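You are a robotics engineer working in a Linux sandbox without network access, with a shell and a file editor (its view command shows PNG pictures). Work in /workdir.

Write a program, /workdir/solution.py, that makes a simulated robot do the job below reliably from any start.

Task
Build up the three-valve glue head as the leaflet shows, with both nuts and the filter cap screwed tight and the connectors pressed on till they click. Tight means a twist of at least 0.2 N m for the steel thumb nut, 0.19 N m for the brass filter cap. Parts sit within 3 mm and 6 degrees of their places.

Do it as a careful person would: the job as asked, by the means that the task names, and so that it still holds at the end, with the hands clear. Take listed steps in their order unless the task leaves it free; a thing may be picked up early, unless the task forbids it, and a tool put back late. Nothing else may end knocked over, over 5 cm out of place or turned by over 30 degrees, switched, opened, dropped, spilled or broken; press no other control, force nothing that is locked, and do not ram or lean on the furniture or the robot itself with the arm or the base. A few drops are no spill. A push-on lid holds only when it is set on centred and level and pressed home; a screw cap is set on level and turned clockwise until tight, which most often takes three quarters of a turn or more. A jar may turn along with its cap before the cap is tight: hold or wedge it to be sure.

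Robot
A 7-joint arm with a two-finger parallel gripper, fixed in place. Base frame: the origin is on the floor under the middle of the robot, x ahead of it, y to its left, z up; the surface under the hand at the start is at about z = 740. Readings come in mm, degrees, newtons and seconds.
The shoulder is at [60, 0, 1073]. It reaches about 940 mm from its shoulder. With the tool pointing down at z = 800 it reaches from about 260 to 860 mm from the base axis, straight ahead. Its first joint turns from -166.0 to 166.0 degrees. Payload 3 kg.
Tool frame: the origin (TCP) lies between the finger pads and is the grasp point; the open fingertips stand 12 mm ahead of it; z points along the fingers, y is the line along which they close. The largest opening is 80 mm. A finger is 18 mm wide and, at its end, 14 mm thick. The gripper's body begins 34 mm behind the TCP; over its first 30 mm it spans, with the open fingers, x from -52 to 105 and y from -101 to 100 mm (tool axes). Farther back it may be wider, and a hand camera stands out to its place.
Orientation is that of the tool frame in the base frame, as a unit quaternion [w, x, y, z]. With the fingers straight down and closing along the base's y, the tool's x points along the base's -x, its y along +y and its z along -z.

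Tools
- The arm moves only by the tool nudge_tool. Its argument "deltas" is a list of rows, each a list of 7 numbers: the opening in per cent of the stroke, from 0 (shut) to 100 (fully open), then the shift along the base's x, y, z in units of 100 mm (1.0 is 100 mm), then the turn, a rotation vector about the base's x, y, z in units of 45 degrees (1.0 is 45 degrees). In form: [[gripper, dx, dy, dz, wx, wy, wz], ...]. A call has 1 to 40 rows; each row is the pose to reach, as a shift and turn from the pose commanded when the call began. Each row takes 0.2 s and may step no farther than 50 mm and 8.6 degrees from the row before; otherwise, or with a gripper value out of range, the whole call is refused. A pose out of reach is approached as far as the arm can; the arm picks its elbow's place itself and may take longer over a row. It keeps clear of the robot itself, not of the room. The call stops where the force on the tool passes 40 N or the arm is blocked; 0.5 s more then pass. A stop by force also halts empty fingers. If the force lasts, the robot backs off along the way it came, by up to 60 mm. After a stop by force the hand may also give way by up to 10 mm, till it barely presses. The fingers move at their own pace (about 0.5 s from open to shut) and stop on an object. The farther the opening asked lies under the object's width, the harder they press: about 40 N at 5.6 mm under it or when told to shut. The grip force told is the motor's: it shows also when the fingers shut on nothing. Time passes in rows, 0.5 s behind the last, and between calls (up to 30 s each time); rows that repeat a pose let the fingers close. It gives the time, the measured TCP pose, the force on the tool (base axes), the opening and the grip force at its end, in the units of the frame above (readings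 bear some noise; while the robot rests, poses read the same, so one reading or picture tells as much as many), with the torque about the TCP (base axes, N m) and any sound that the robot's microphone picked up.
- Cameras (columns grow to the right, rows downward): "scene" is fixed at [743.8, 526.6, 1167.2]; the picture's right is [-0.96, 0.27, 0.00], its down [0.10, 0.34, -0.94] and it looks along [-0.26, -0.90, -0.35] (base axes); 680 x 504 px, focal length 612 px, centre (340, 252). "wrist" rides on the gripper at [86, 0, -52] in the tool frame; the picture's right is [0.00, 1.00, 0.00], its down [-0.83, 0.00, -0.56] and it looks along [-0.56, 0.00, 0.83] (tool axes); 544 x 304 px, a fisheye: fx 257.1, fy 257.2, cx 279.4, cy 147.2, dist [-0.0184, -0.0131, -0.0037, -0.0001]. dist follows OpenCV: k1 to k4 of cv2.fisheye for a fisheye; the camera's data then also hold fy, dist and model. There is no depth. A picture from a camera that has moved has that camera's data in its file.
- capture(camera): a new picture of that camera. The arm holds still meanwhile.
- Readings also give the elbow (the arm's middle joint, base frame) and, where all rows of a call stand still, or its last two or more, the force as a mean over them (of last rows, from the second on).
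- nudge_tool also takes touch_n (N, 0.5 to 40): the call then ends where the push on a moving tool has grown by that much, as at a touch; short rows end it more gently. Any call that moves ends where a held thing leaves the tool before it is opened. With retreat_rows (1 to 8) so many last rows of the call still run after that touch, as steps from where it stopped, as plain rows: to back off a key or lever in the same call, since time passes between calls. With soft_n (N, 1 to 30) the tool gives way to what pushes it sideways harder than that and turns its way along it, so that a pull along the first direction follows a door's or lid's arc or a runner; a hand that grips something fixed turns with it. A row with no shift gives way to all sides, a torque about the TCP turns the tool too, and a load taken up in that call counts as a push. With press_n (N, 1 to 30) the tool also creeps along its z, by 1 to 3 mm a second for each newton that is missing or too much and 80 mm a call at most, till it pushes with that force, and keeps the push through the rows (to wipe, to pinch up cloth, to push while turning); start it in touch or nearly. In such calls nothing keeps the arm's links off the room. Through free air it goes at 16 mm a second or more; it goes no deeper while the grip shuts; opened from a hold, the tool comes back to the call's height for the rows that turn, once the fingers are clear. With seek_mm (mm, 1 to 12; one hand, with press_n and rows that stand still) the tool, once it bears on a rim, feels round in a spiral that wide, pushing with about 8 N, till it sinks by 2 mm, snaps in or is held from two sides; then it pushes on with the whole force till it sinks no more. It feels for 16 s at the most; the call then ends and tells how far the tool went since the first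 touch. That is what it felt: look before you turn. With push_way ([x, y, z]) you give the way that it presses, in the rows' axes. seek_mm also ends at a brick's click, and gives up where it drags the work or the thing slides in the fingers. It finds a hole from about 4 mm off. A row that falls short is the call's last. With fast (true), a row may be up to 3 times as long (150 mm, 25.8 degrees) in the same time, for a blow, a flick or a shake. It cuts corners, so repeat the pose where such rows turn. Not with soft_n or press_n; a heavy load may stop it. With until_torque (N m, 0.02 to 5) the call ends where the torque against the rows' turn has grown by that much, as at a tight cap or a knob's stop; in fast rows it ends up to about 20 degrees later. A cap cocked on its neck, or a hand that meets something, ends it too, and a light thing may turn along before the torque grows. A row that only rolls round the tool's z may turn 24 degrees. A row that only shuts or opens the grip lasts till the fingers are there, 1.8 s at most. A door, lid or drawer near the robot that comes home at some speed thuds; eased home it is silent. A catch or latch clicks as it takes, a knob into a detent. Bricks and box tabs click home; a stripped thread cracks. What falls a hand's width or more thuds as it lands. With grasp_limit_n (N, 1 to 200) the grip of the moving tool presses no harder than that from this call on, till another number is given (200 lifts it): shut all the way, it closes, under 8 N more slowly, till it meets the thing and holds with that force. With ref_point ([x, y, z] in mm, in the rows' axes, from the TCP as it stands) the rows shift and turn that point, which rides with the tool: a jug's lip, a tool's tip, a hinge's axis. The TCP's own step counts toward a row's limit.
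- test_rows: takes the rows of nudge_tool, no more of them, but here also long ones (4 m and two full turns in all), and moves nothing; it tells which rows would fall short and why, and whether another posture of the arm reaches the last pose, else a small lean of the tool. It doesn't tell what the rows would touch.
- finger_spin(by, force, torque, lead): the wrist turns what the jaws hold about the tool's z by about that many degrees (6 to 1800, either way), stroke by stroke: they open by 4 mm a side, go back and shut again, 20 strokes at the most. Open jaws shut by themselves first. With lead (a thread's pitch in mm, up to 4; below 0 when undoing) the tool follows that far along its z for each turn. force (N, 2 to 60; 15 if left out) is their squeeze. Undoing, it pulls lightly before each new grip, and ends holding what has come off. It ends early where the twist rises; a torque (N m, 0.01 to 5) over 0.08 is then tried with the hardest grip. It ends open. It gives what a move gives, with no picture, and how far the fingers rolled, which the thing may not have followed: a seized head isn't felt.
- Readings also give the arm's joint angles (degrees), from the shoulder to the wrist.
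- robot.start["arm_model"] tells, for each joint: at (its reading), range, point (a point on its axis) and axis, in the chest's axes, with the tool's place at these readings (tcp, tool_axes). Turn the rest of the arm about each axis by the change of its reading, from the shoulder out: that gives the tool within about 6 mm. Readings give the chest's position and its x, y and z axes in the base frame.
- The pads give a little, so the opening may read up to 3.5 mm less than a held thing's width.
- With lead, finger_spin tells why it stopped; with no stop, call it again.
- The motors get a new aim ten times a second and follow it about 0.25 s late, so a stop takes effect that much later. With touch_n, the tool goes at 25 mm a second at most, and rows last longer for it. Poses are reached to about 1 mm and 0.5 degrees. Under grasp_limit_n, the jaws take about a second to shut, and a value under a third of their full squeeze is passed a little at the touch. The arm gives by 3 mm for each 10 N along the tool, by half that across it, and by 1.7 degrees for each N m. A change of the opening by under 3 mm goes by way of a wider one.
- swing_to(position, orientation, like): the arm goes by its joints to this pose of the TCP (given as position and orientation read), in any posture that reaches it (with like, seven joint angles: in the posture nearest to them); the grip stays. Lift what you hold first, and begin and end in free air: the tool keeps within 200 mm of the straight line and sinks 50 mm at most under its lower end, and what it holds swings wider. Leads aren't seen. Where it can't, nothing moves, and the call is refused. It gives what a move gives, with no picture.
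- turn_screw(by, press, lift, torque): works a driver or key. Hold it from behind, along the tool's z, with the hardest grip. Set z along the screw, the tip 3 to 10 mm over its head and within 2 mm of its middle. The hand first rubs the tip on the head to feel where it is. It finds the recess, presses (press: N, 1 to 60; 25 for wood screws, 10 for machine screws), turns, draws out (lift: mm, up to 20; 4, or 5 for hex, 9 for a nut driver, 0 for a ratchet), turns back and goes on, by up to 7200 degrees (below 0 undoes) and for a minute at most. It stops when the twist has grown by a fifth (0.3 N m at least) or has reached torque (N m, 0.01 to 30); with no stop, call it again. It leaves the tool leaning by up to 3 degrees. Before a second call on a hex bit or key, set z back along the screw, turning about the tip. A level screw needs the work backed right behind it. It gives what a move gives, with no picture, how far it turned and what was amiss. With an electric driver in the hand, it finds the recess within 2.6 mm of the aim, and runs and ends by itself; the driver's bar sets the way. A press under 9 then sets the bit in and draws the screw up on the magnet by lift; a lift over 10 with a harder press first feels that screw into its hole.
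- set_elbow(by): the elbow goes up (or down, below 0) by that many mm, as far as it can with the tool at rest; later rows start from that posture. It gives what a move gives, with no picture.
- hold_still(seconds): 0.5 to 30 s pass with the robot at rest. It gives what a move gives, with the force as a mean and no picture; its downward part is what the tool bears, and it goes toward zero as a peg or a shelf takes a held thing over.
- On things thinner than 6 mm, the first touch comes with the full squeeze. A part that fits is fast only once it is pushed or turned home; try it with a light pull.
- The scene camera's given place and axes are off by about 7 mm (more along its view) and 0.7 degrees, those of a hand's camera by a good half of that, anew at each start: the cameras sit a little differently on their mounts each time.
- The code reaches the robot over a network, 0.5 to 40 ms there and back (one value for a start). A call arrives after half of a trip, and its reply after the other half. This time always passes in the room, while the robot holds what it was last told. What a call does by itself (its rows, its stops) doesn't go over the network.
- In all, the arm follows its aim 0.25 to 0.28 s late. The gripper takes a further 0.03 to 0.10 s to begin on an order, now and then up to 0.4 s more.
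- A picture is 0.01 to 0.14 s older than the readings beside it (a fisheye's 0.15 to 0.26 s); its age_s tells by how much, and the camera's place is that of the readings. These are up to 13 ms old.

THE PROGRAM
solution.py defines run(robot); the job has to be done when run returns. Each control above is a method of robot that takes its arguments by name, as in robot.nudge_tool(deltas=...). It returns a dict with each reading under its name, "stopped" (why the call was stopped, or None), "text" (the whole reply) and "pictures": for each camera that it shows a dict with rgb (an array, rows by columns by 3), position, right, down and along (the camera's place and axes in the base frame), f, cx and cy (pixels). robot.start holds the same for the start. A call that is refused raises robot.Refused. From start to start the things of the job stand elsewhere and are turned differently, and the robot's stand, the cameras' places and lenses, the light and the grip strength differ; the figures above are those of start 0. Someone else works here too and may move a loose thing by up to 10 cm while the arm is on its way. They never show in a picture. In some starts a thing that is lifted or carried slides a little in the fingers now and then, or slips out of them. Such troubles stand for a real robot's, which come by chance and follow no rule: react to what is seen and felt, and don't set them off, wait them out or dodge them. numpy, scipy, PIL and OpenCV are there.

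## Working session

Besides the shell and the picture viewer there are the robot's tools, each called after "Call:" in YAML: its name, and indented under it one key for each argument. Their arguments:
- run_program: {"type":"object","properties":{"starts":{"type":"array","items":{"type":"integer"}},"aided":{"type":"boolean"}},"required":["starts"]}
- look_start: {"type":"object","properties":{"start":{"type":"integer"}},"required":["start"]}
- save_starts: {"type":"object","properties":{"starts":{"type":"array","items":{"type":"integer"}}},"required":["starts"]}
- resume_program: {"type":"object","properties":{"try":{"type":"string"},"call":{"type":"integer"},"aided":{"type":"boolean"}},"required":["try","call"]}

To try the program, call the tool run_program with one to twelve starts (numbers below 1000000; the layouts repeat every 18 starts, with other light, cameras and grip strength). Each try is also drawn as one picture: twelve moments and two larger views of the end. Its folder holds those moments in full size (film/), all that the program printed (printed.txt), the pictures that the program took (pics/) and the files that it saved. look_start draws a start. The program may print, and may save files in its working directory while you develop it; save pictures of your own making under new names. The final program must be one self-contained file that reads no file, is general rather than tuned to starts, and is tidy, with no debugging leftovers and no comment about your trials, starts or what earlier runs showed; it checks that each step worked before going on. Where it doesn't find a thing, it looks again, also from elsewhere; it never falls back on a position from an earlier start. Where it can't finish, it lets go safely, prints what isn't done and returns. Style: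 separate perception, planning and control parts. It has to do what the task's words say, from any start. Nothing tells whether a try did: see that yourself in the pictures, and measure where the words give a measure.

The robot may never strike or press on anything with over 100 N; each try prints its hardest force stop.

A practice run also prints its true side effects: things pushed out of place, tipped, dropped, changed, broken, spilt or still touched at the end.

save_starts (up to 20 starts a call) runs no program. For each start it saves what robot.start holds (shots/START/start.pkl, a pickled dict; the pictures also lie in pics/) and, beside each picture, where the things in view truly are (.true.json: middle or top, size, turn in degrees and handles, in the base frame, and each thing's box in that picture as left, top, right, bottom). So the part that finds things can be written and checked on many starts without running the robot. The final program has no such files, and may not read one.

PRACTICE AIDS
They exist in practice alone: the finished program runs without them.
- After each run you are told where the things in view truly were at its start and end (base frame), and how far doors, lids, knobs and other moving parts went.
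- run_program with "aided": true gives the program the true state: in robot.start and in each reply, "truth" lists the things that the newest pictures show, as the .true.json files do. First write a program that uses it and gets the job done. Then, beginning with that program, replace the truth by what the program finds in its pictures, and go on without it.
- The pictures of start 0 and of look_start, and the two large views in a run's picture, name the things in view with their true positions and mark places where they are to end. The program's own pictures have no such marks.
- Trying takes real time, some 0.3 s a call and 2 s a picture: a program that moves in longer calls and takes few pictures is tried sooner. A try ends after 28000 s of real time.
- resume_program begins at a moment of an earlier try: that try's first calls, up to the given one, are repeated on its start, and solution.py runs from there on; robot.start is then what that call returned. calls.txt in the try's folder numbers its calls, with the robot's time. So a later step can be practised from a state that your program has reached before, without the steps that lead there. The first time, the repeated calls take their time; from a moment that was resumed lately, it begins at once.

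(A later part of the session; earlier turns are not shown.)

```bash
cd /workdir/dev; cat p1_core.py p2_kit.py
```

```text
"""Builds the three-valve glue head of the leaflet.

Lengths are in mm, angles in degrees, forces in N; poses are 4x4 matrices in the base frame.
The parts of this file: geometry, the models of the kit, perception, planning, control, the job.
"""
import copy
import functools
import itertools
import re

import cv2
import numpy as np
from scipy import ndimage
from scipy.spatial.transform import Rotation

# ----------------------------------------------------------------------------------------------
# Geometry
# ----------------------------------------------------------------------------------------------

X, Y, Z = np.eye(3)


def unit(v):
    v = np.asarray(v, float)
    return v / (np.linalg.norm(v, axis=-1, keepdims=True) + 1e-12)


def shift(x=0.0, y=0.0, z=0.0):
    pose = np.eye(4)
    pose[:3, 3] = x, y, z
    return pose


def turn(axis, degrees):
    pose = np.eye(4)
    pose[:3, :3] = cv2.Rodrigues(np.radians(np.asarray(axis, float) * degrees))[0]
    return pose


def inverse(pose):
    out = np.eye(4)
    out[:3, :3] = pose[:3, :3].T
    out[:3, 3] = -pose[:3, 3] @ pose[:3, :3]
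    return out


def apply(pose, points):
    return np.asarray(points, float) @ pose[:3, :3].T + pose[:3, 3]


def nudged(pose, twist):
    """The pose after a shift and a turn (six numbers) in its own axes."""
    return pose @ shift(*twist[:3]) @ turn(twist[3:], 1.0)


def twist_of(pose):
    return np.r_[pose[:3, 3], Rotation.from_matrix(pose[:3, :3]).as_rotvec(degrees=True)]


def gap(a, b):
    """Shift and rotation vector, in base axes, that lead from pose a to pose b."""
    spin = Rotation.from_matrix(b[:3, :3] @ a[:3, :3].T).as_rotvec(degrees=True)
    return b[:3, 3] - a[:3, 3], spin


def between(a, b, share):
    move, spin = gap(a, b)
    pose = turn(spin, share) @ a
    pose[:3, 3] = a[:3, 3] + move * share
    return pose


def yaw_of(pose):
    return bearing(pose[:3, 0])


def bearing(point):
    return float(np.degrees(np.arctan2(point[1], point[0])))


def tilt_of(pose):
    return angle_between(pose[:3, 2], Z)


def angle_between(a, b):
    return float(np.degrees(np.arccos(np.clip(unit(a) @ unit(b), -1, 1))))


def wrap(degrees, period=360.0):
    return (degrees + period / 2) % period - period / 2


def lattice(*axes):
    """All combinations of the values along each axis, one point to a row."""
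    return np.stack(np.meshgrid(*axes, indexing='ij'), -1).reshape(-1, len(axes)).astype(float)


def distance(a, b):
    return float(np.linalg.norm(a[:3, 3] - b[:3, 3]))


class Solid:
    """A convex body: its bounding planes, its corners and sample points on its edges.

    An edge sample is a row of point, tangent and the normals of the two faces that meet there.
    """
    SIDES = 12

    def __init__(self, frame, planes=(), corners=(), edges=(), mantle=None):
        self.planes = np.reshape(planes, (-1, 4)) @ (inverse(frame) * np.outer((1, 1, 1, -1), (1, 1, 1, -1)))
        self.corners = apply(frame, np.reshape(corners, (-1, 3)))
        self.edges = np.concatenate([np.zeros((0, 4, 3)), *edges]) @ frame[:3, :3].T
        self.edges[:, 0] += frame[:3, 3]
        self.mantle = mantle and (frame, *mantle)


def box(x0, x1, y0, y1, z0, z1, step=3.0, edges='all', frame=np.eye(4)):
    low, high = np.array([x0, y0, z0], float), np.array([x1, y1, z1], float)
    planes = np.array([[*a, h] for a, h in zip(np.eye(3), high)]
                      + [[*-a, -l] for a, l in zip(np.eye(3), low)])
    samples = []
    for along in range(3):
        a, b = [k for k in range(3) if k != along]
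        count = max(2, int((high[along] - low[along]) / step))
        for sa, sb in itertools.product((-1, 1), repeat=2):
            if edges == 'none' or (edges == 'top' and (b, sb) != (2, 1)):
                continue
            rows = np.zeros((count, 4, 3))
            rows[:, 0, along] = np.linspace(low[along], high[along], count + 2)[1:-1]
            rows[:, 0, a] = high[a] if sa > 0 else low[a]
            rows[:, 0, b] = high[b] if sb > 0 else low[b]
            rows[:, 1, along], rows[:, 2, a], rows[:, 3, b] = 1, sa, sb
            samples.append(rows)
    corners = np.array(list(itertools.product((x0, x1), (y0, y1), (z0, z1))), float)
    return Solid(frame, np.resize(planes, (Solid.SIDES + 2, 4)), corners, samples)


def spokes(count):
    angles = (np.arange(count) + 0.5) * 2 * np.pi / count
    return np.stack([np.cos(angles), np.sin(angles), 0 * angles], 1)


def circle_samples(radius, z, face, wall):
    out = spokes(int(np.clip(2.2 * radius, 10, 36)))
    flat = face * Z + 0 * out
    return np.stack([radius * out + z * Z, np.cross(Z, out), flat, out if wall else flat], 1)


def rod(radius, z0, z1, frame=np.eye(4), rims=(True, True), sides=True):
    """A cylinder along the z of its frame; rims and sides tell which outlines show in pictures."""
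    offsets = np.r_[np.full(Solid.SIDES, radius * np.cos(np.pi / Solid.SIDES)), z1, -z0]
    planes = np.c_[np.vstack([spokes(Solid.SIDES), Z, -Z]), offsets]
    corners = np.vstack([radius * spokes(16) + z * Z for z in (z0, z1)])
    samples = [circle_samples(radius, z, face, True) for z, face, shown in zip((z0, z1), (-1, 1), rims) if shown]
    return Solid(frame, planes, corners, samples, (radius, z0, z1) if sides else None)


def rim(radius, z, frame=np.eye(4), face=1):
    """The edge of a hole or a spot on a flat face."""
    return Solid(frame, edges=[circle_samples(radius, z, face, False)])


class Shape:
    """A rigid thing made of convex solids."""

    def __init__(self, *solids):
        self.solids = [s for s in solids if len(s.planes)]
        self.planes = np.array([s.planes for s in self.solids])
        self.corners = np.vstack([s.corners for s in self.solids])
        self.edges = np.concatenate([s.edges for s in solids])
        self.mantles = [s.mantle for s in solids if s.mantle]
        ends = np.cumsum([len(s.corners) for s in self.solids])
        self.spans = [slice(a, b) for a, b in zip([0, *ends], ends)]
        self.middle = (self.corners.min(0) + self.corners.max(0)) / 2
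        self.sizes = np.sort(np.ptp(self.corners, axis=0))
        self.area = self.sizes[0] * self.sizes[1]
        self.radius = np.linalg.norm(self.corners - self.middle, axis=1).max()

    def outline(self, eye):
        """Points and tangents of the edges that face the eye, in the shape's own frame."""
        facing = np.einsum('nkj,nj->nk', self.edges[:, 2:], unit(eye - self.edges[:, 0])).max(1) > 0.02
        points, tangents = [self.edges[facing, 0]], [self.edges[facing, 1]]
        for frame, radius, z0, z1 in self.mantles:
            level = apply(inverse(frame), eye) * (1, 1, 0)
            near = radius / (np.linalg.norm(level) + 1e-9)
            if near < 0.8:
                heights = np.linspace(z0, z1, max(2, int((z1 - z0) / 2.5)) + 2)[1:-1, None] * Z
                for side in (-1, 1):
                    foot = near * unit(level) + side * np.sqrt(1 - near ** 2) * np.cross(Z, unit(level))
                    points.append(apply(frame, radius * foot + heights))
                    tangents.append(np.tile(frame[:3, 2], (len(heights), 1)))
        return np.vstack(points), np.vstack(tangents)

    def hides(self, eye, points, margin=-0.25):
        """Which points lie behind this shape (grown by margin), all in the shape's own frame."""
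        sight = eye - points
        length = np.linalg.norm(sight, axis=1)
        sight = sight / length[:, None]
        along = ((self.middle - points) * sight).sum(1)
        aside = np.linalg.norm(self.middle - points - along[:, None] * sight, axis=1)
        near = np.flatnonzero((aside < self.radius + abs(margin)) & (along > -self.radius))
        hidden = np.zeros(len(points), bool)
        if len(near):
            normals = self.planes[..., :3].reshape(-1, 3).T
            slack = self.planes[..., 3].ravel() + margin - points[near] @ normals
            rate = sight[near] @ normals + 1e-9
            size = (len(near), *self.planes.shape[:2])
            cross = (slack / rate).reshape(size)
            leaving = (rate > 0).reshape(size)
            enter = np.where(leaving, 0, cross).max(2).clip(0)
            leave = np.minimum(np.where(leaving, cross, np.inf).min(2), length[near, None])
            hidden[near] = (leave > enter + 0.05).any(1)
        return hidden

    def clearance(self, points):
        """About how far the points (own frame) are from the shape; below 0 inside it."""
        heights = np.einsum('nj,skj->nsk', points, self.planes[..., :3]) - self.planes[..., 3]
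        return heights.max(2).min(1)


class Body:
    """A shape at a pose."""

    def __init__(self, kind, pose, shape=None):
        self.kind = kind
        self.pose = pose
        self.shape = shape or SHAPES[kind]

    @property
    def place(self):
        return self.pose[:3, 3]

    @property
    def middle(self):
        return apply(self.pose, self.shape.middle)

    @property
    def points(self):
        return apply(self.pose, np.vstack([self.shape.corners, self.shape.edges[:, 0]]))

    def hides(self, eye, points, margin=-0.25):
        back = inverse(self.pose)
        return self.shape.hides(apply(back, eye), apply(back, points), margin)


# ----------------------------------------------------------------------------------------------
# The kit and the hand
#
# A part's frame has its origin in the middle of its foot, with z up as it is fitted. The manifold's
# origin is on the table under valve 2, with x toward the filter port and y away from its front.
# ----------------------------------------------------------------------------------------------

TABLE = 740.0
VALVES = (-65.0, 0.0, 65.0)
STUDS = (-32.5, 32.5)
PORT = 132.0
DECK = 56.0
RACK_SLOTS = [shift(x, 0, 4) for x in (-45, 0, 45)]
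SOCKET = shift(0, -31, 10)
GLAND = shift(z=13.9) @ turn(X, 90)
THREAD_LEAD = 1.5
FINGER = 14.5
LEAFLET_HALF_WIDTH, LEAFLET_LEAN = 213.3, turn(X, -27.7)

SHAPES = {
    'manifold': Shape(
        box(-93, 157, -23, 23, 32, 56.3, edges='top'), box(-93, 157, -20, 20, 0, 32, edges='none'),
        box(-124, 188, -34.5, 34.5, 0, 3, step=6),
        *[rod(3.9, 56, 126.3, shift(x), rims=(False, True)) for x in STUDS],
        *[rod(6.3, 56, 68, shift(x)) for x in VALVES], *[rim(3.5, 68, shift(x)) for x in VALVES],
        rod(15.6, 56, 68, shift(PORT)), rim(11.4, 68, shift(PORT))),
    'deck': Shape(box(-93, 157, -23, 23, 0, 0.3)),
    'leaflet': Shape(box(-LEAFLET_HALF_WIDTH, LEAFLET_HALF_WIDTH, 0, 2, 0, 305, step=10, frame=LEAFLET_LEAN),
                     box(-LEAFLET_HALF_WIDTH, LEAFLET_HALF_WIDTH, 2, 175, 0, 1, edges='none')),
    'rack': Shape(box(-69.2, 69.2, -18, 18, 0, 28.6)),
    'seal': Shape(rod(12.9, 0, 8), rim(7.9, 8), rim(7.9, 0, face=-1)),
    'plunger': Shape(rod(6, 24.5, 49, rims=(True, False)), rod(4.45, 49, 50.3, rims=(False, True), sides=False),
                     rod(6, 31.6, 42.5, sides=False), rod(2, 6, 24.5, rims=(False, False)),
                     rod(0.8, 0, 6, rims=(False, False), sides=False)),
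    'tube': Shape(rod(13.9, 0, 6.1), rod(9.4, 6, 37.8), rod(4, 37.8, 48.4, rims=(True, False)),
                  rod(2.2, 48.4, 51.2, rims=(False, True), sides=False)),
    'coil': Shape(box(-16.8, 16.8, -16.8, 16.8, 0, 34.1), rim(10.1, 34.1), box(-10.8, 10.8, -42.7, -16.8, 0, 9.9),
                  box(-6.1, 6.1, -34.7, -27.3, 9.9, 15.8, step=2)),
    'bar': Shape(box(-78.9, 78.9, -11.9, 11.9, 0, 9.8), *[rim(5.1, 9.8, shift(x)) for x in VALVES],
                 *[rim(4.7, 9.8, shift(x)) for x in STUDS]),
    'nut': Shape(rod(13.4, 6.1, 15.6), rim(4.3, 15.6), rod(7.6, 0, 6.1, rims=(True, False))),
    'connector': Shape(box(-10.8, 10.8, -10.7, 10.7, 1, 23.5), box(-10, 10, -10, 10, 0, 1, edges='none'), rim(2.5, 25),
                       rod(6.2, 10.7, 16.5, GLAND), rod(5.7, 16.5, 19.3, GLAND, rims=(False, False)),
                       rod(4.1, 19.3, 20.7, GLAND, rims=(False, True), sides=False)),
    'filter': Shape(rod(10.4, 0, 46.2), rim(7.9, 46.2)),
    'cap': Shape(rod(19.9, 0, 39.8), rod(16.6, 39.8, 43, rims=(False, True), sides=False), rim(16, 0, face=-1)),
}

# The colour that fills a thing's silhouette, and the colour that is not to be seen right round it.
COLOURS = {'deck': ('white', 'white'), 'rack': ('white', 'white'),
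           'seal': ('blue', 'blue'), 'bar': ('red', 'red'), 'tube': ('brass', 'brass'), 'cap': ('brass', 'brass'),
           'coil': ('thing', 'grey'), 'connector': ('grey', 'grey'), 'nut': ('grey', 'grey'),
           'filter': ('steel', 'grey'), 'plunger': ('steel', 'grey')}

# Marks that tell which way round a thing stands: the connector's gland and the coil's contact, as colour and spots.
MARKS = {'connector': ('dark', apply(GLAND, np.vstack([r * spokes(8) + z * Z
                                                       for r, z in ((2.5, 20.8), (5.8, 18), (6.3, 14))]))),
         'coil': ('brass', lattice((-4, -2, 0, 2, 4), (-33, -31, -29), [16]))}

# After how many degrees about its z a thing is the same again; 0 for round things.
PERIODS = {'deck': 180, 'rack': 180, 'bar': 180, 'coil': 360, 'connector': 360}


class Grip:
    """Where the pads may bite: a point of the part, the hand's turn about its z, the width there, and a cost."""

    def __init__(self, point, yaw, width, cost=0.0):
        self.frame, self.width, self.cost = shift(*point) @ turn(Z, yaw), width, cost


class Part:
    """How a kind of part is fitted and handled.

    seats: its places on the manifold. mouth: how far over its seat it first meets what guides it.
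    lies: turns into its other rests. thread: how far over its seat it comes to rest before it is turned.
    """

    def __init__(self, name, seats, mouth, grips, lies=(), squeeze=35.0, thread=0.0):
        self.name, self.seats, self.mouth, self.grips = name, seats, mouth, grips
        self.lies, self.squeeze, self.thread = list(lies), squeeze, thread


ON_SIDES = [turn(Y, 90), turn(Y, -90), turn(X, -90)]
UPSIDE_DOWN = turn(Y, 180)

# In the order of the leaflet.
PARTS = {
    'seal': Part('seal', [shift(x, 0, DECK) for x in VALVES], 12, [Grip((0, 0, 7), 0, 25.8)], [turn(Y, 90)]),
    'plunger': Part('plunger needle', [shift(x, 0, 46) for x in VALVES], 22, [Grip((0, 0, 38), 0, 12), Grip((0, 0, 45), 0, 12, 25)],
                    [turn(Y, 90)]),
    'tube': Part('core tube', [shift(x, 0, 64) for x in VALVES], 32, [Grip((0, 0, 27), 0, 18.8), Grip((0, 0, 34), 0, 18.8, 25)],
                 [turn(Y, 96.5)]),
    'coil': Part('valve coil', [shift(x, 0, 70) for x in VALVES], 34,
                 [*[Grip((0, 0, 26), yaw, 33.6) for yaw in (0, 180)],
                  *[Grip((0, 0, 22), yaw, 33.6) for yaw in (90, 270)]], [*ON_SIDES, UPSIDE_DOWN]),
    'bar': Part('clamp bar', [shift(0, 0, 104)], 22,
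                [Grip((x, 0, 7.5), 0, 23.8, abs(x)) for x in (0, -16, 16, -50, 50, -68, 68)]),
    'nut': Part('thumb nut', [shift(x, 0, 114) for x in STUDS], 12, [Grip((0, 0, 11.5), 0, 26.4)],
                [UPSIDE_DOWN, turn(Y, 90), turn(Y, 50)], thread=7.3),
    'connector': Part('connector', [shift(x, 0, 70) @ SOCKET for x in VALVES], 8,
                      [Grip((0, 0, 14), 90, 21.4), Grip((0, 0, 14), 270, 21.4, 15),
                       *[Grip((0, -4.9, 14), yaw, 31.2, 30) for yaw in (0, 180)]], [*ON_SIDES, UPSIDE_DOWN]),
    'filter': Part('filter screen', [shift(PORT, 0, 44)], 24, [Grip((0, 0, 34), 0, 21.2), Grip((0, 0, 42), 0, 21.2, 25)],
                   [turn(Y, 90)], squeeze=20.0),
    'cap': Part('filter cap', [shift(PORT, 0, DECK)], 12, [Grip((0, 0, 35), 0, 39.8)], [turn(Y, 90), UPSIDE_DOWN],
                thread=5.0),
}
STEPS = [(kind, index) for kind, part in PARTS.items() for index in range(len(part.seats))]


def name_of(kind, index):
    return PARTS[kind].name + f' {index + 1}' * (len(PARTS[kind].seats) > 1)


class Rest:
    """A way for a thing to lie on a level: its turn from upright, its middle's height and the yaws to try."""

    def __init__(self, kind, spin=np.eye(4)):
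        shape = SHAPES[kind]
        self.turn = spin
        self.height = -apply(spin, shape.corners - shape.middle)[:, 2].min()
        period = PERIODS.get(kind, 0) if abs(spin[2, 2]) > 0.99 else 360
        step = min(12.0, np.degrees(0.25 * shape.sizes[1] / shape.radius))
        self.yaws = np.linspace(0, period, int(period / step) + 1, endpoint=False)


def hand_shape(width):
    """The fingers and the underside of the gripper, a little too large, as they hide things."""
    solids = [box(-24, 24, -102, 102, -100, -32, edges='none')]
    for side in (1, -1):
        solids.append(box(-10.5, 10.5, *sorted([side * (width / 2 - 1.5), side * (width / 2 + 16)]), -14, 13.5,
                          edges='none'))
        solids.append(box(-12, 12, *sorted([side * width / 2, side * (width / 2 + 28)]), -40, -10, edges='none'))
    return Shape(*solids)


def skin(x0, x1, y0, y1, z0, z1, pitch):
    """Points on the faces of a box."""
    low, high = np.array([x0, y0, z0]), np.array([x1, y1, z1])
    points = lattice(*[np.linspace(a, b, int(abs(b - a) / pitch) + 2) for a, b in zip(low, high)])
    return points[((points == low) | (points == high)).any(1)]


@functools.lru_cache(64)
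def hand_points(width):
    """Points all over the hand in the tool frame: fingers, body, the box on its back, the camera and its arm."""
    finger = np.vstack([skin(-9, 9, 0, FINGER, -6, 12, 4), skin(-10, 10, 0, 21, -11, -6, 5),
                        skin(-10.5, 10.5, 0, 26.5, -34, -11, 6)]) + width / 2 * Y
    return np.vstack([finger, finger * (1, -1, 1), skin(-18.5, 18.5, -102, 102, -62, -31, 7),
                      skin(-32, 32, -102, 102, -105, -64, 12), skin(-53, -28, -16, 16, -80, -41, 6),
                      skin(76, 113, -14, 14, -90, -44, 8), skin(31, 76, -8, 8, -105, -62, 10)])
```

```bash
cd /workdir/dev; cat p3_view.py p3b_find.py
```

```text
# ----------------------------------------------------------------------------------------------
# Perception: cameras and the fitting of shapes to edges
# ----------------------------------------------------------------------------------------------


def ramp(values, zero, one):
    return np.clip((values - zero) / (one - zero), 0, 1)


def colour_maps(image, valid):
    """For each material, how much each pixel looks like it (0 to 255), judged against the green table top."""
    logs = np.log(cv2.GaussianBlur(image, (0, 0), 0.6) + 12)
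    tones = np.dstack([logs[..., 0] - logs[..., 1], logs[..., 2] - logs[..., 1], logs[..., 1]])
    lit = tones[valid & (image[..., 1] > 45)]
    counts, reds, blues = np.histogram2d(lit[:, 0], lit[:, 1], 70, [(-0.6, 0.1), (-0.5, 0.2)])
    greenish = np.add.outer(reds[1:], blues[1:]) < -0.16
    peak = np.unravel_index(np.argmax(ndimage.gaussian_filter(counts * greenish, 1.5)), counts.shape)
    ground = np.array([reds[peak[0]] + 0.005, blues[peak[1]] + 0.005])
    red, blue = np.moveaxis(tones[..., :2] - ground, 2, 0)
    plain = np.float32(valid & (np.abs(red - blue) < 0.1) & (np.abs(red + blue + 0.08) < 0.15))
    usual = np.r_[ground, np.median(tones[plain > 0, 2]) if plain.any() else 4.8]

    def spread(values):
        return cv2.resize(cv2.GaussianBlur(values[::4, ::4], (0, 0), 5), image.shape[1::-1])

    local = (spread(tones * plain[..., None]) + 0.02 * usual) / (spread(plain)[..., None] + 0.02)
    red, blue, light = np.moveaxis((tones - local).astype(np.float32), 2, 0)
    maps = {'red': ramp(red, 0.45, 0.7) * ramp(red + blue, 0.3, 0.55),
            'blue': ramp(blue - red, 0.2, 0.45) * ramp(blue, 0.12, 0.3) * ramp(light + blue, -1.2, -0.9)}
    maps['brass'] = ramp(red - blue, 0.15, 0.35) * ramp(light + red, -1.2, -0.8) * (1 - maps['red'])
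    pale = np.maximum(ramp(red + blue, 0.04, 0.16), ramp(np.abs(light + 0.1), 0.45, 0.8))
    maps['grey'] = pale * (1 - np.max(list(maps.values()), 0))
    maps['thing'] = np.max(list(maps.values()), 0)
    maps['white'] = maps['thing'] * ramp(light, -0.1, 0.15)
    maps['steel'] = np.maximum(maps['grey'], ramp(light, -0.2, -0.45) * (1 - maps['thing']))
    maps['dark'] = ramp(light, -0.55, -0.95)
    maps['table'] = (1 - maps['thing']) * ramp(red + blue, 0.1, 0.05)
    return {colour: np.uint8(255 * values + 0.5) for colour, values in maps.items()}


class Mount:
    """How the hand camera really sits, as a correction of the place that is told for it."""
    DOUBT = (3, 3, 3, 0.5, 0.5, 0.5, 0.003)

    def __init__(self):
        self.correction = np.eye(4)
        self.zoom = 1.0


class View:
    """A picture with its camera and, for the hand camera, the state of the hand."""
    FIELD = np.radians(58)
    WOBBLE = (0.15, 0.15, 0.15, 0.04, 0.04, 0.04)

    def __init__(self, picture, mount=None, tool=None, width=80.0):
        left, _, right = np.linalg.svd(np.array([picture[k] for k in ('right', 'down', 'along')], float).T)
        self.told = shift(*picture['position'])
        self.told[:3, :3] = left @ right
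        self.mount = mount or Mount()
        self.wobble = np.eye(4)
        self.focal = np.array([picture['f'], picture.get('fy', picture['f'])], float)
        self.centre = np.array([picture['cx'], picture['cy']], float)
        self.dist = np.array(picture['dist']) if picture.get('model') == 'fisheye' else None
        self.image = np.asarray(picture['rgb'])[..., :3].astype(np.float32)
        self.tool = tool
        self.fingers = [] if tool is None else [Body('hand', tool, hand_shape(width))]
        self.covers = {}

    def gain(self):
        """What makes up for the fainter edges in the shade."""
        return np.clip(110 / (cv2.GaussianBlur(self.image.max(2), (0, 0), 6) + 10), 1, 2.5)

    def maps(self):
        return colour_maps(self.image, self.free(()) > 0)

    def shows(self, colour):
        return self.maps[colour] * np.float32(1 / 255)

    def free(self, bodies):
        """1 where the picture shows neither the hand nor any of the bodies, else 0."""
        height, width = self.image.shape[:2]
        coarse = np.dstack(np.meshgrid(np.arange(0, width, 2), np.arange(0, height, 2)))
        covered, far = ~self.frames(coarse, 0), None
        for body in (*self.fingers, *bodies):
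            key = body.kind, body.pose.tobytes()
            if key not in self.covers:
                far = self.eye + 3000 * self.rays(coarse).reshape(-1, 3) if far is None else far
                self.covers[key] = body.hides(self.eye, far, 1.5).reshape(covered.shape)
            covered = covered | self.covers[key]
        return cv2.resize(np.float32(~covered), (width, height), interpolation=cv2.INTER_NEAREST)

    def scale(self, point):
        """Pixels to a mm at the point."""
        return self.focal[0] / np.linalg.norm(point - self.eye)

    @property
    def pose(self):
        return self.told @ self.mount.correction @ self.wobble

    @property
    def eye(self):
        return self.pose[:3, 3]

    def bend(self, angle):
        k, square = self.dist, angle * angle
        return 1 + square * (k[0] + square * (k[1] + square * (k[2] + square * k[3])))

    def pixels(self, local):
        side = np.hypot(local[..., 0], local[..., 1]) + 1e-9
        if self.dist is None:
            scale = 1 / np.maximum(local[..., 2], 1e-3)
        else:
            angle = np.minimum(np.arctan2(side, local[..., 2]), 1.3)
            scale = angle * self.bend(angle) / side
        return local[..., :2] * scale[..., None] * self.focal * self.mount.zoom + self.centre

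    def project(self, points):
        return self.pixels(apply(inverse(self.pose), points))

    def rays(self, pixels):
        flat = (np.asarray(pixels, float) - self.centre) / self.focal / self.mount.zoom
        side = np.linalg.norm(flat, axis=-1, keepdims=True) + 1e-9
        angle = np.arctan(side) if self.dist is None else np.minimum(side, 1.15)
        if self.dist is not None:
            for _ in range(6):
                angle = np.minimum(side, 1.15) / self.bend(angle)
        return np.concatenate([flat / side * np.sin(angle), np.cos(angle)], -1) @ self.pose[:3, :3].T

    def on_level(self, pixels, z):
        rays = self.rays(pixels)
        return self.eye + rays * ((z - self.eye[2]) / np.minimum(rays[..., 2:], -1e-3))

    def frames(self, pixels, border=3):
        height, width = self.image.shape[:2]
        inside = ((pixels >= border) & (pixels <= (width - 1 - border, height - 1 - border))).all(-1)
        if self.dist is not None:
            inside &= np.linalg.norm((pixels - self.centre) / self.focal, axis=-1) < self.FIELD - border / self.focal[0]
        return inside

    def sees(self, points, others=()):
        seen = self.frames(self.project(points))
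        for body in (*self.fingers, *others):
            index = np.flatnonzero(seen)
            if len(index):
                seen[index] = ~body.hides(self.eye, points[index])
        return seen


def sample(image, pixels, how=cv2.INTER_LINEAR, border=cv2.BORDER_REPLICATE):
    pixels = np.asarray(pixels, np.float32)
    grid = pixels if pixels.ndim == 3 else pixels[None]
    values = cv2.remap(image, grid[..., 0], grid[..., 1], how, borderMode=border)
    return values if pixels.ndim == 3 else values[0]


def match_edges(view, body, others, span):
    """Seeks the picture's edge across each visible outline point of the body, up to span pixels off.

    Gives the points, the edge normals in the picture, the offsets found and their weights.
    """
    eye = view.eye
    local, tangents = body.shape.outline(apply(inverse(body.pose), eye))
    points = apply(body.pose, local)
    seen = view.sees(points, [body] + [o for o in others if o is not body])
    if not seen.any():
        return np.zeros((0, 3)), np.zeros((0, 2)), np.zeros(0), np.zeros(0)
    points, tangents = points[seen], tangents[seen] @ body.pose[:3, :3].T
    pixels = view.project(points)
    along = unit(view.project(points + 0.1 * tangents) - pixels)
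    across = np.stack([along[:, 1], -along[:, 0]], 1)
    steps = np.arange(-span - 1, span + 1.01, 0.25)
    line = pixels[:, None] + steps[:, None] * across[:, None]
    profile = sum(sample(view.image, line + k * along[:, None], cv2.INTER_CUBIC) for k in (-1, 0, 1)) / 3
    slope = np.linalg.norm(profile[:, 4:] - profile[:, :-4], axis=2) * sample(view.gain, pixels)[:, None]
    steps = steps[3:-3]
    before, here, after = slope[:, :-2], slope[:, 1:-1], slope[:, 2:]
    merit = np.sqrt(np.minimum(here, 90)) * np.exp(-(steps / span) ** 2) * ((here >= before) & (here >= after))
    pick = np.arange(len(points)), merit.argmax(1)
    curve = np.minimum(before[pick] - 2 * here[pick] + after[pick], -1e-6)
    offsets = steps[pick[1]] + 0.125 * np.clip((before[pick] - after[pick]) / curve, -1, 1)
    weights = np.clip((here[pick] - 5) / 20, 0, 1) * (merit[pick] > 0)
    return points, across, offsets, weights


def edge_rates(view, frame, points, across):
    """How far the edges move in the picture as the points follow a twist of the frame."""
    pixels = view.project(points)
    pull = np.stack([((view.project(points + 0.02 * axis) - pixels) * across).sum(1) / 0.02
                     for axis in frame[:3, :3].T], 1)
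    return np.c_[pull, np.cross(apply(inverse(frame), points), pull) * np.pi / 180]


def trust(offsets, weights, span):
    return weights / (1 + (offsets / np.maximum(0.45, 0.3 * span)) ** 2) ** 2 / 0.5 ** 2


def agreement(offsets, weights):
    return float(np.mean(weights * np.exp(-(offsets / 0.9) ** 2)))


def fit(body, views, doubt, others=(), off=3.0, frame=None):
    """Moves the body, which may be some mm off, till its outline lies on the edges of the views.

    doubt: how unsure its pose is, as six standard deviations in the frame (level and at its middle if left out).
    Gives the share of the outline that found an edge.
    """
    first = shift(*body.middle) if frame is None else frame
    frame, local = first, inverse(first) @ body.pose
    stiffness = np.diag(1 / np.maximum(doubt, 1e-3) ** 2)
    for narrowing in (1, 0.65, 0.4, 0):
        blocks = []
        for view in views:
            span = round(float(np.clip(narrowing * off * view.scale(body.middle), 1.5 + narrowing, 14)) * 4) / 4
            points, across, offsets, weights = match_edges(view, body, others, span)
            if len(points):
                blocks.append((edge_rates(view, frame, points, across), offsets, weights, np.full(len(points), span)))
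        if sum(len(block[1]) for block in blocks) < 8:
            return 0.0
        rates, offsets, weights, spans = (np.concatenate(part) for part in zip(*blocks))
        drift, step = twist_of(inverse(first) @ frame), np.zeros(6)
        for width in (2 * spans, spans, spans):
            weighed = rates.T * trust(offsets - rates @ step, weights, width)
            step = np.linalg.solve(weighed @ rates + stiffness, weighed @ offsets - stiffness @ drift)
        frame = nudged(frame, step)
        body.pose = frame @ local
    return agreement(offsets - rates @ step, weights)


def calibrate(views, bodies, doubts, spans=(4, 3, 2, 1.5, 1.5)):
    """Fits the camera's mount together with the bodies and the small pose errors of each view."""
    mount = views[0].mount
    sigma = np.r_[Mount.DOUBT, np.ravel(doubts), np.tile(View.WOBBLE, len(views))]
    stiffness = np.diag(1 / np.maximum(sigma, 1e-4) ** 2)
    firsts = [b.pose for b in bodies]
    for span in spans:
        blocks = []
        for (v, view), (b, body) in itertools.product(enumerate(views), enumerate(bodies)):
            points, across, offsets, weights = match_edges(view, body, bodies, span)
            if len(points):
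                rates = np.zeros((len(points), len(sigma)))
                at = 7 + 6 * (len(bodies) + v)
                rates[:, :6] = rates[:, at:at + 6] = -edge_rates(view, view.pose, points, across)
                rates[:, 6] = ((view.project(points) - view.centre) * across).sum(1)
                rates[:, 7 + 6 * b:13 + 6 * b] = edge_rates(view, body.pose, points, across)
                blocks.append((rates, offsets, weights))
        rates, offsets, weights = (np.concatenate(part) for part in zip(*blocks))
        drift = np.concatenate([twist_of(mount.correction), [mount.zoom - 1]]
                               + [twist_of(inverse(f) @ b.pose) for f, b in zip(firsts, bodies)]
                               + [twist_of(view.wobble) for view in views])
        step = np.zeros(len(sigma))
        for width in (2 * span, span, span):
            weighed = rates.T * trust(offsets - rates @ step, weights, width) / 4
            step = np.linalg.solve(weighed @ rates + stiffness, weighed @ offsets - stiffness @ drift)
        mount.correction, mount.zoom = nudged(mount.correction, step[:6]), mount.zoom + step[6]
        twists = step[7:].reshape(-1, 6)
        for body, twist in zip(bodies, twists):
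            body.pose = nudged(body.pose, twist)
        for view, twist in zip(views, twists[len(bodies):]):
            view.wobble = nudged(view.wobble, twist)
    return agreement(offsets - rates @ step, weights)


# ----------------------------------------------------------------------------------------------
# Perception: silhouettes and the search for things
# ----------------------------------------------------------------------------------------------


class Window:
    """A small, straight picture cut out of a view, centred on a point and scaled in mm at that point."""
    BAND = cv2.getStructuringElement(cv2.MORPH_ELLIPSE, (7, 7))

    def __init__(self, view, centre, half, pitch):
        self.eye, self.pitch = view.eye, pitch
        self.range = np.linalg.norm(centre - self.eye)
        along = (centre - self.eye) / self.range
        right = unit(np.cross(along, view.pose[:3, 1]))
        self.axes = np.array([right, np.cross(along, right), along])
        steps = np.arange(-half, half + 1) * pitch
        self.pixels = view.project(centre + np.dstack(np.meshgrid(steps, steps)) @ self.axes[:2])

    def place(self, points):
        """Where points show, in pixels from the window's middle."""
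        local = (points - self.eye) @ self.axes.T
        return local[..., :2] * (self.range / self.pitch / np.maximum(local[..., 2:], 0.2 * self.range))

    def stencil(self, body, half):
        """Weights for the body's silhouette and for a narrow band round it, each summing to 1."""
        mask = np.zeros((2 * half + 1, 2 * half + 1), np.uint8)
        spots = ((self.place(apply(body.pose, body.shape.corners)) + half) * 16).astype(np.int32)
        for part in body.shape.spans:
            cv2.fillConvexPoly(mask, cv2.convexHull(spots[part]), 1, cv2.LINE_4, 4)
        band = cv2.dilate(mask, self.BAND) - mask
        return [layer * np.float32(1 / max(1, cv2.countNonZero(layer))) for layer in (mask, band)]


class Evidence:
    """What some views show of one kind of thing, leaving out what the bodies already known explain."""

    def __init__(self, kind, views, known):
        self.kind, self.shape, self.views, self.known = kind, SHAPES[kind], views, known
        self.pitch = float(np.clip(self.shape.radius / 18, 1, 6))
        self.reach = float(np.clip(0.4 * self.shape.radius, 12, 50))
        self.layers = []
        inner, outer = COLOURS[kind]
        for view in views:
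            free = view.free(known)
            self.layers.append(cv2.merge([view.shows(inner) * free, -view.shows(outer) * free, free]))

    def hints(self, frame, half_x, half_y, height, allowed):
        """Spots in a rectangle round the frame's origin where the views agree on a patch of the thing's colour."""
        breadth = self.shape.sizes[1]
        pitch = breadth / 6
        xs, ys = np.arange(-half_x, half_x, pitch), np.arange(-half_y, half_y, pitch)
        points = apply(frame, lattice(xs, ys, [0])).reshape(len(xs), len(ys), 3) * (1, 1, 0) + height * Z
        votes = sum(sample(layers, view.project(points), border=cv2.BORDER_CONSTANT)
                    for view, layers in zip(self.views, self.layers))
        near, far = (cv2.GaussianBlur(votes, (0, 0), spread) for spread in (1.5, 6))
        hope = near[..., 0] / (near[..., 2] + 0.3) - 1.6 * far[..., 0] / (far[..., 2] + 0.3)
        hopeful = (hope > 0.12) & allowed(points)
        points, hope, spots = points[hopeful], hope[hopeful], []
        while len(hope) and len(spots) < 40:
            spots.append(points[hope.argmax()])
            apart = np.linalg.norm(points - spots[-1], axis=1) > 1.3 * self.reach
            points, hope = points[apart], hope[apart]
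        return spots

    def scores(self, centre, turns, offsets):
        """How well the silhouettes match (1 at best), for each turn and each offset of the middle from centre."""
        half = int(1.15 * self.shape.radius / self.pitch) + 4
        spare = int(1.3 * np.linalg.norm(offsets, axis=-1).max() / self.pitch) + 1
        cuts = []
        for view, layers in zip(self.views, self.layers):
            if view.frames(view.project(centre), -0.5 * self.shape.radius * view.scale(centre)):
                window = Window(view, centre, half + spare, self.pitch)
                cut = sample(layers, window.pixels, border=cv2.BORDER_CONSTANT)
                cuts.append((cut[..., 2].mean() ** 2 / window.range, window, cut))
        cuts = sorted(cuts, key=lambda entry: -entry[0])[:4]
        bodies = [Body(self.kind, shift(*centre) @ t @ shift(*-self.shape.middle)) for t in turns]
        total, weight = np.zeros((2, len(turns), *offsets.shape[:2]))
        for _, window, cut in cuts:
            spots = window.place(centre + offsets) + spare
            votes, free = np.ascontiguousarray(cut[..., :2]), np.ascontiguousarray(cut[..., 2])
            for k, body in enumerate(bodies):
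                inside, band = window.stencil(body, half)
                total[k] += sample(cv2.matchTemplate(votes, cv2.merge([inside, band]), cv2.TM_CCORR), spots)
                weight[k] += sample(cv2.matchTemplate(free, inside, cv2.TM_CCORR), spots)
        return total / np.maximum(weight, 0.8 + 0.4 * (len(cuts) > 1))

    def likeness(self, body):
        return float(self.scores(body.middle, [shift(*-body.place) @ body.pose], np.zeros((1, 1, 3)))[0, 0, 0])

    def marked(self, body):
        """Whether the body's mark is where its pose has it: 1 if so, 0 if not, a half where it is hidden."""
        colour, spots = MARKS[self.kind]
        spots, votes = apply(body.pose, spots), [0.5] * 4
        for view in self.views:
            votes += list(sample(view.shows(colour), view.project(spots))[view.sees(spots, [body, *self.known])])
        return float(np.mean(votes))

    def merit(self, body, share):
        """How sure it is that the body is there, given the share of its outline that lies on edges.

        Silhouettes only count against the table.
        """
        raised = body.points[:, 2].min() > TABLE + 3.5
        merit = share * (0.65 if raised else self.likeness(body) + 0.3)
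        return merit * (0.6 + 0.5 * self.marked(body)) if self.kind in MARKS else merit

    def matches(self, spots, rests, level=TABLE):
        """For each spot and rest, the body on the level nearby whose silhouettes match best, with its score."""
        steps = np.linspace(-self.reach, self.reach, 2 * int(self.reach / self.pitch) + 1)
        offsets = lattice(steps, steps, [0]).reshape(len(steps), len(steps), 3)
        found = []
        for spot, rest in itertools.product(spots, rests):
            turns = [turn(Z, yaw) @ rest.turn for yaw in rest.yaws]
            centre = np.array([spot[0], spot[1], level + rest.height])
            for _ in range(2):
                scores = self.scores(centre, turns, offsets)
                k, i, j = np.unravel_index(scores.argmax(), scores.shape)
                centre = centre + offsets[i, j]
                if scores[k, i, j] < 0.35 or np.abs(offsets[i, j]).max() < self.reach - 0.1:
                    break
            if scores[k, i, j] > 0.25:
                pose = shift(*centre) @ turns[k] @ shift(*-self.shape.middle)
                found.append((scores[k, i, j], Body(self.kind, pose)))
        return sorted(found, key=lambda entry: -entry[0])
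```

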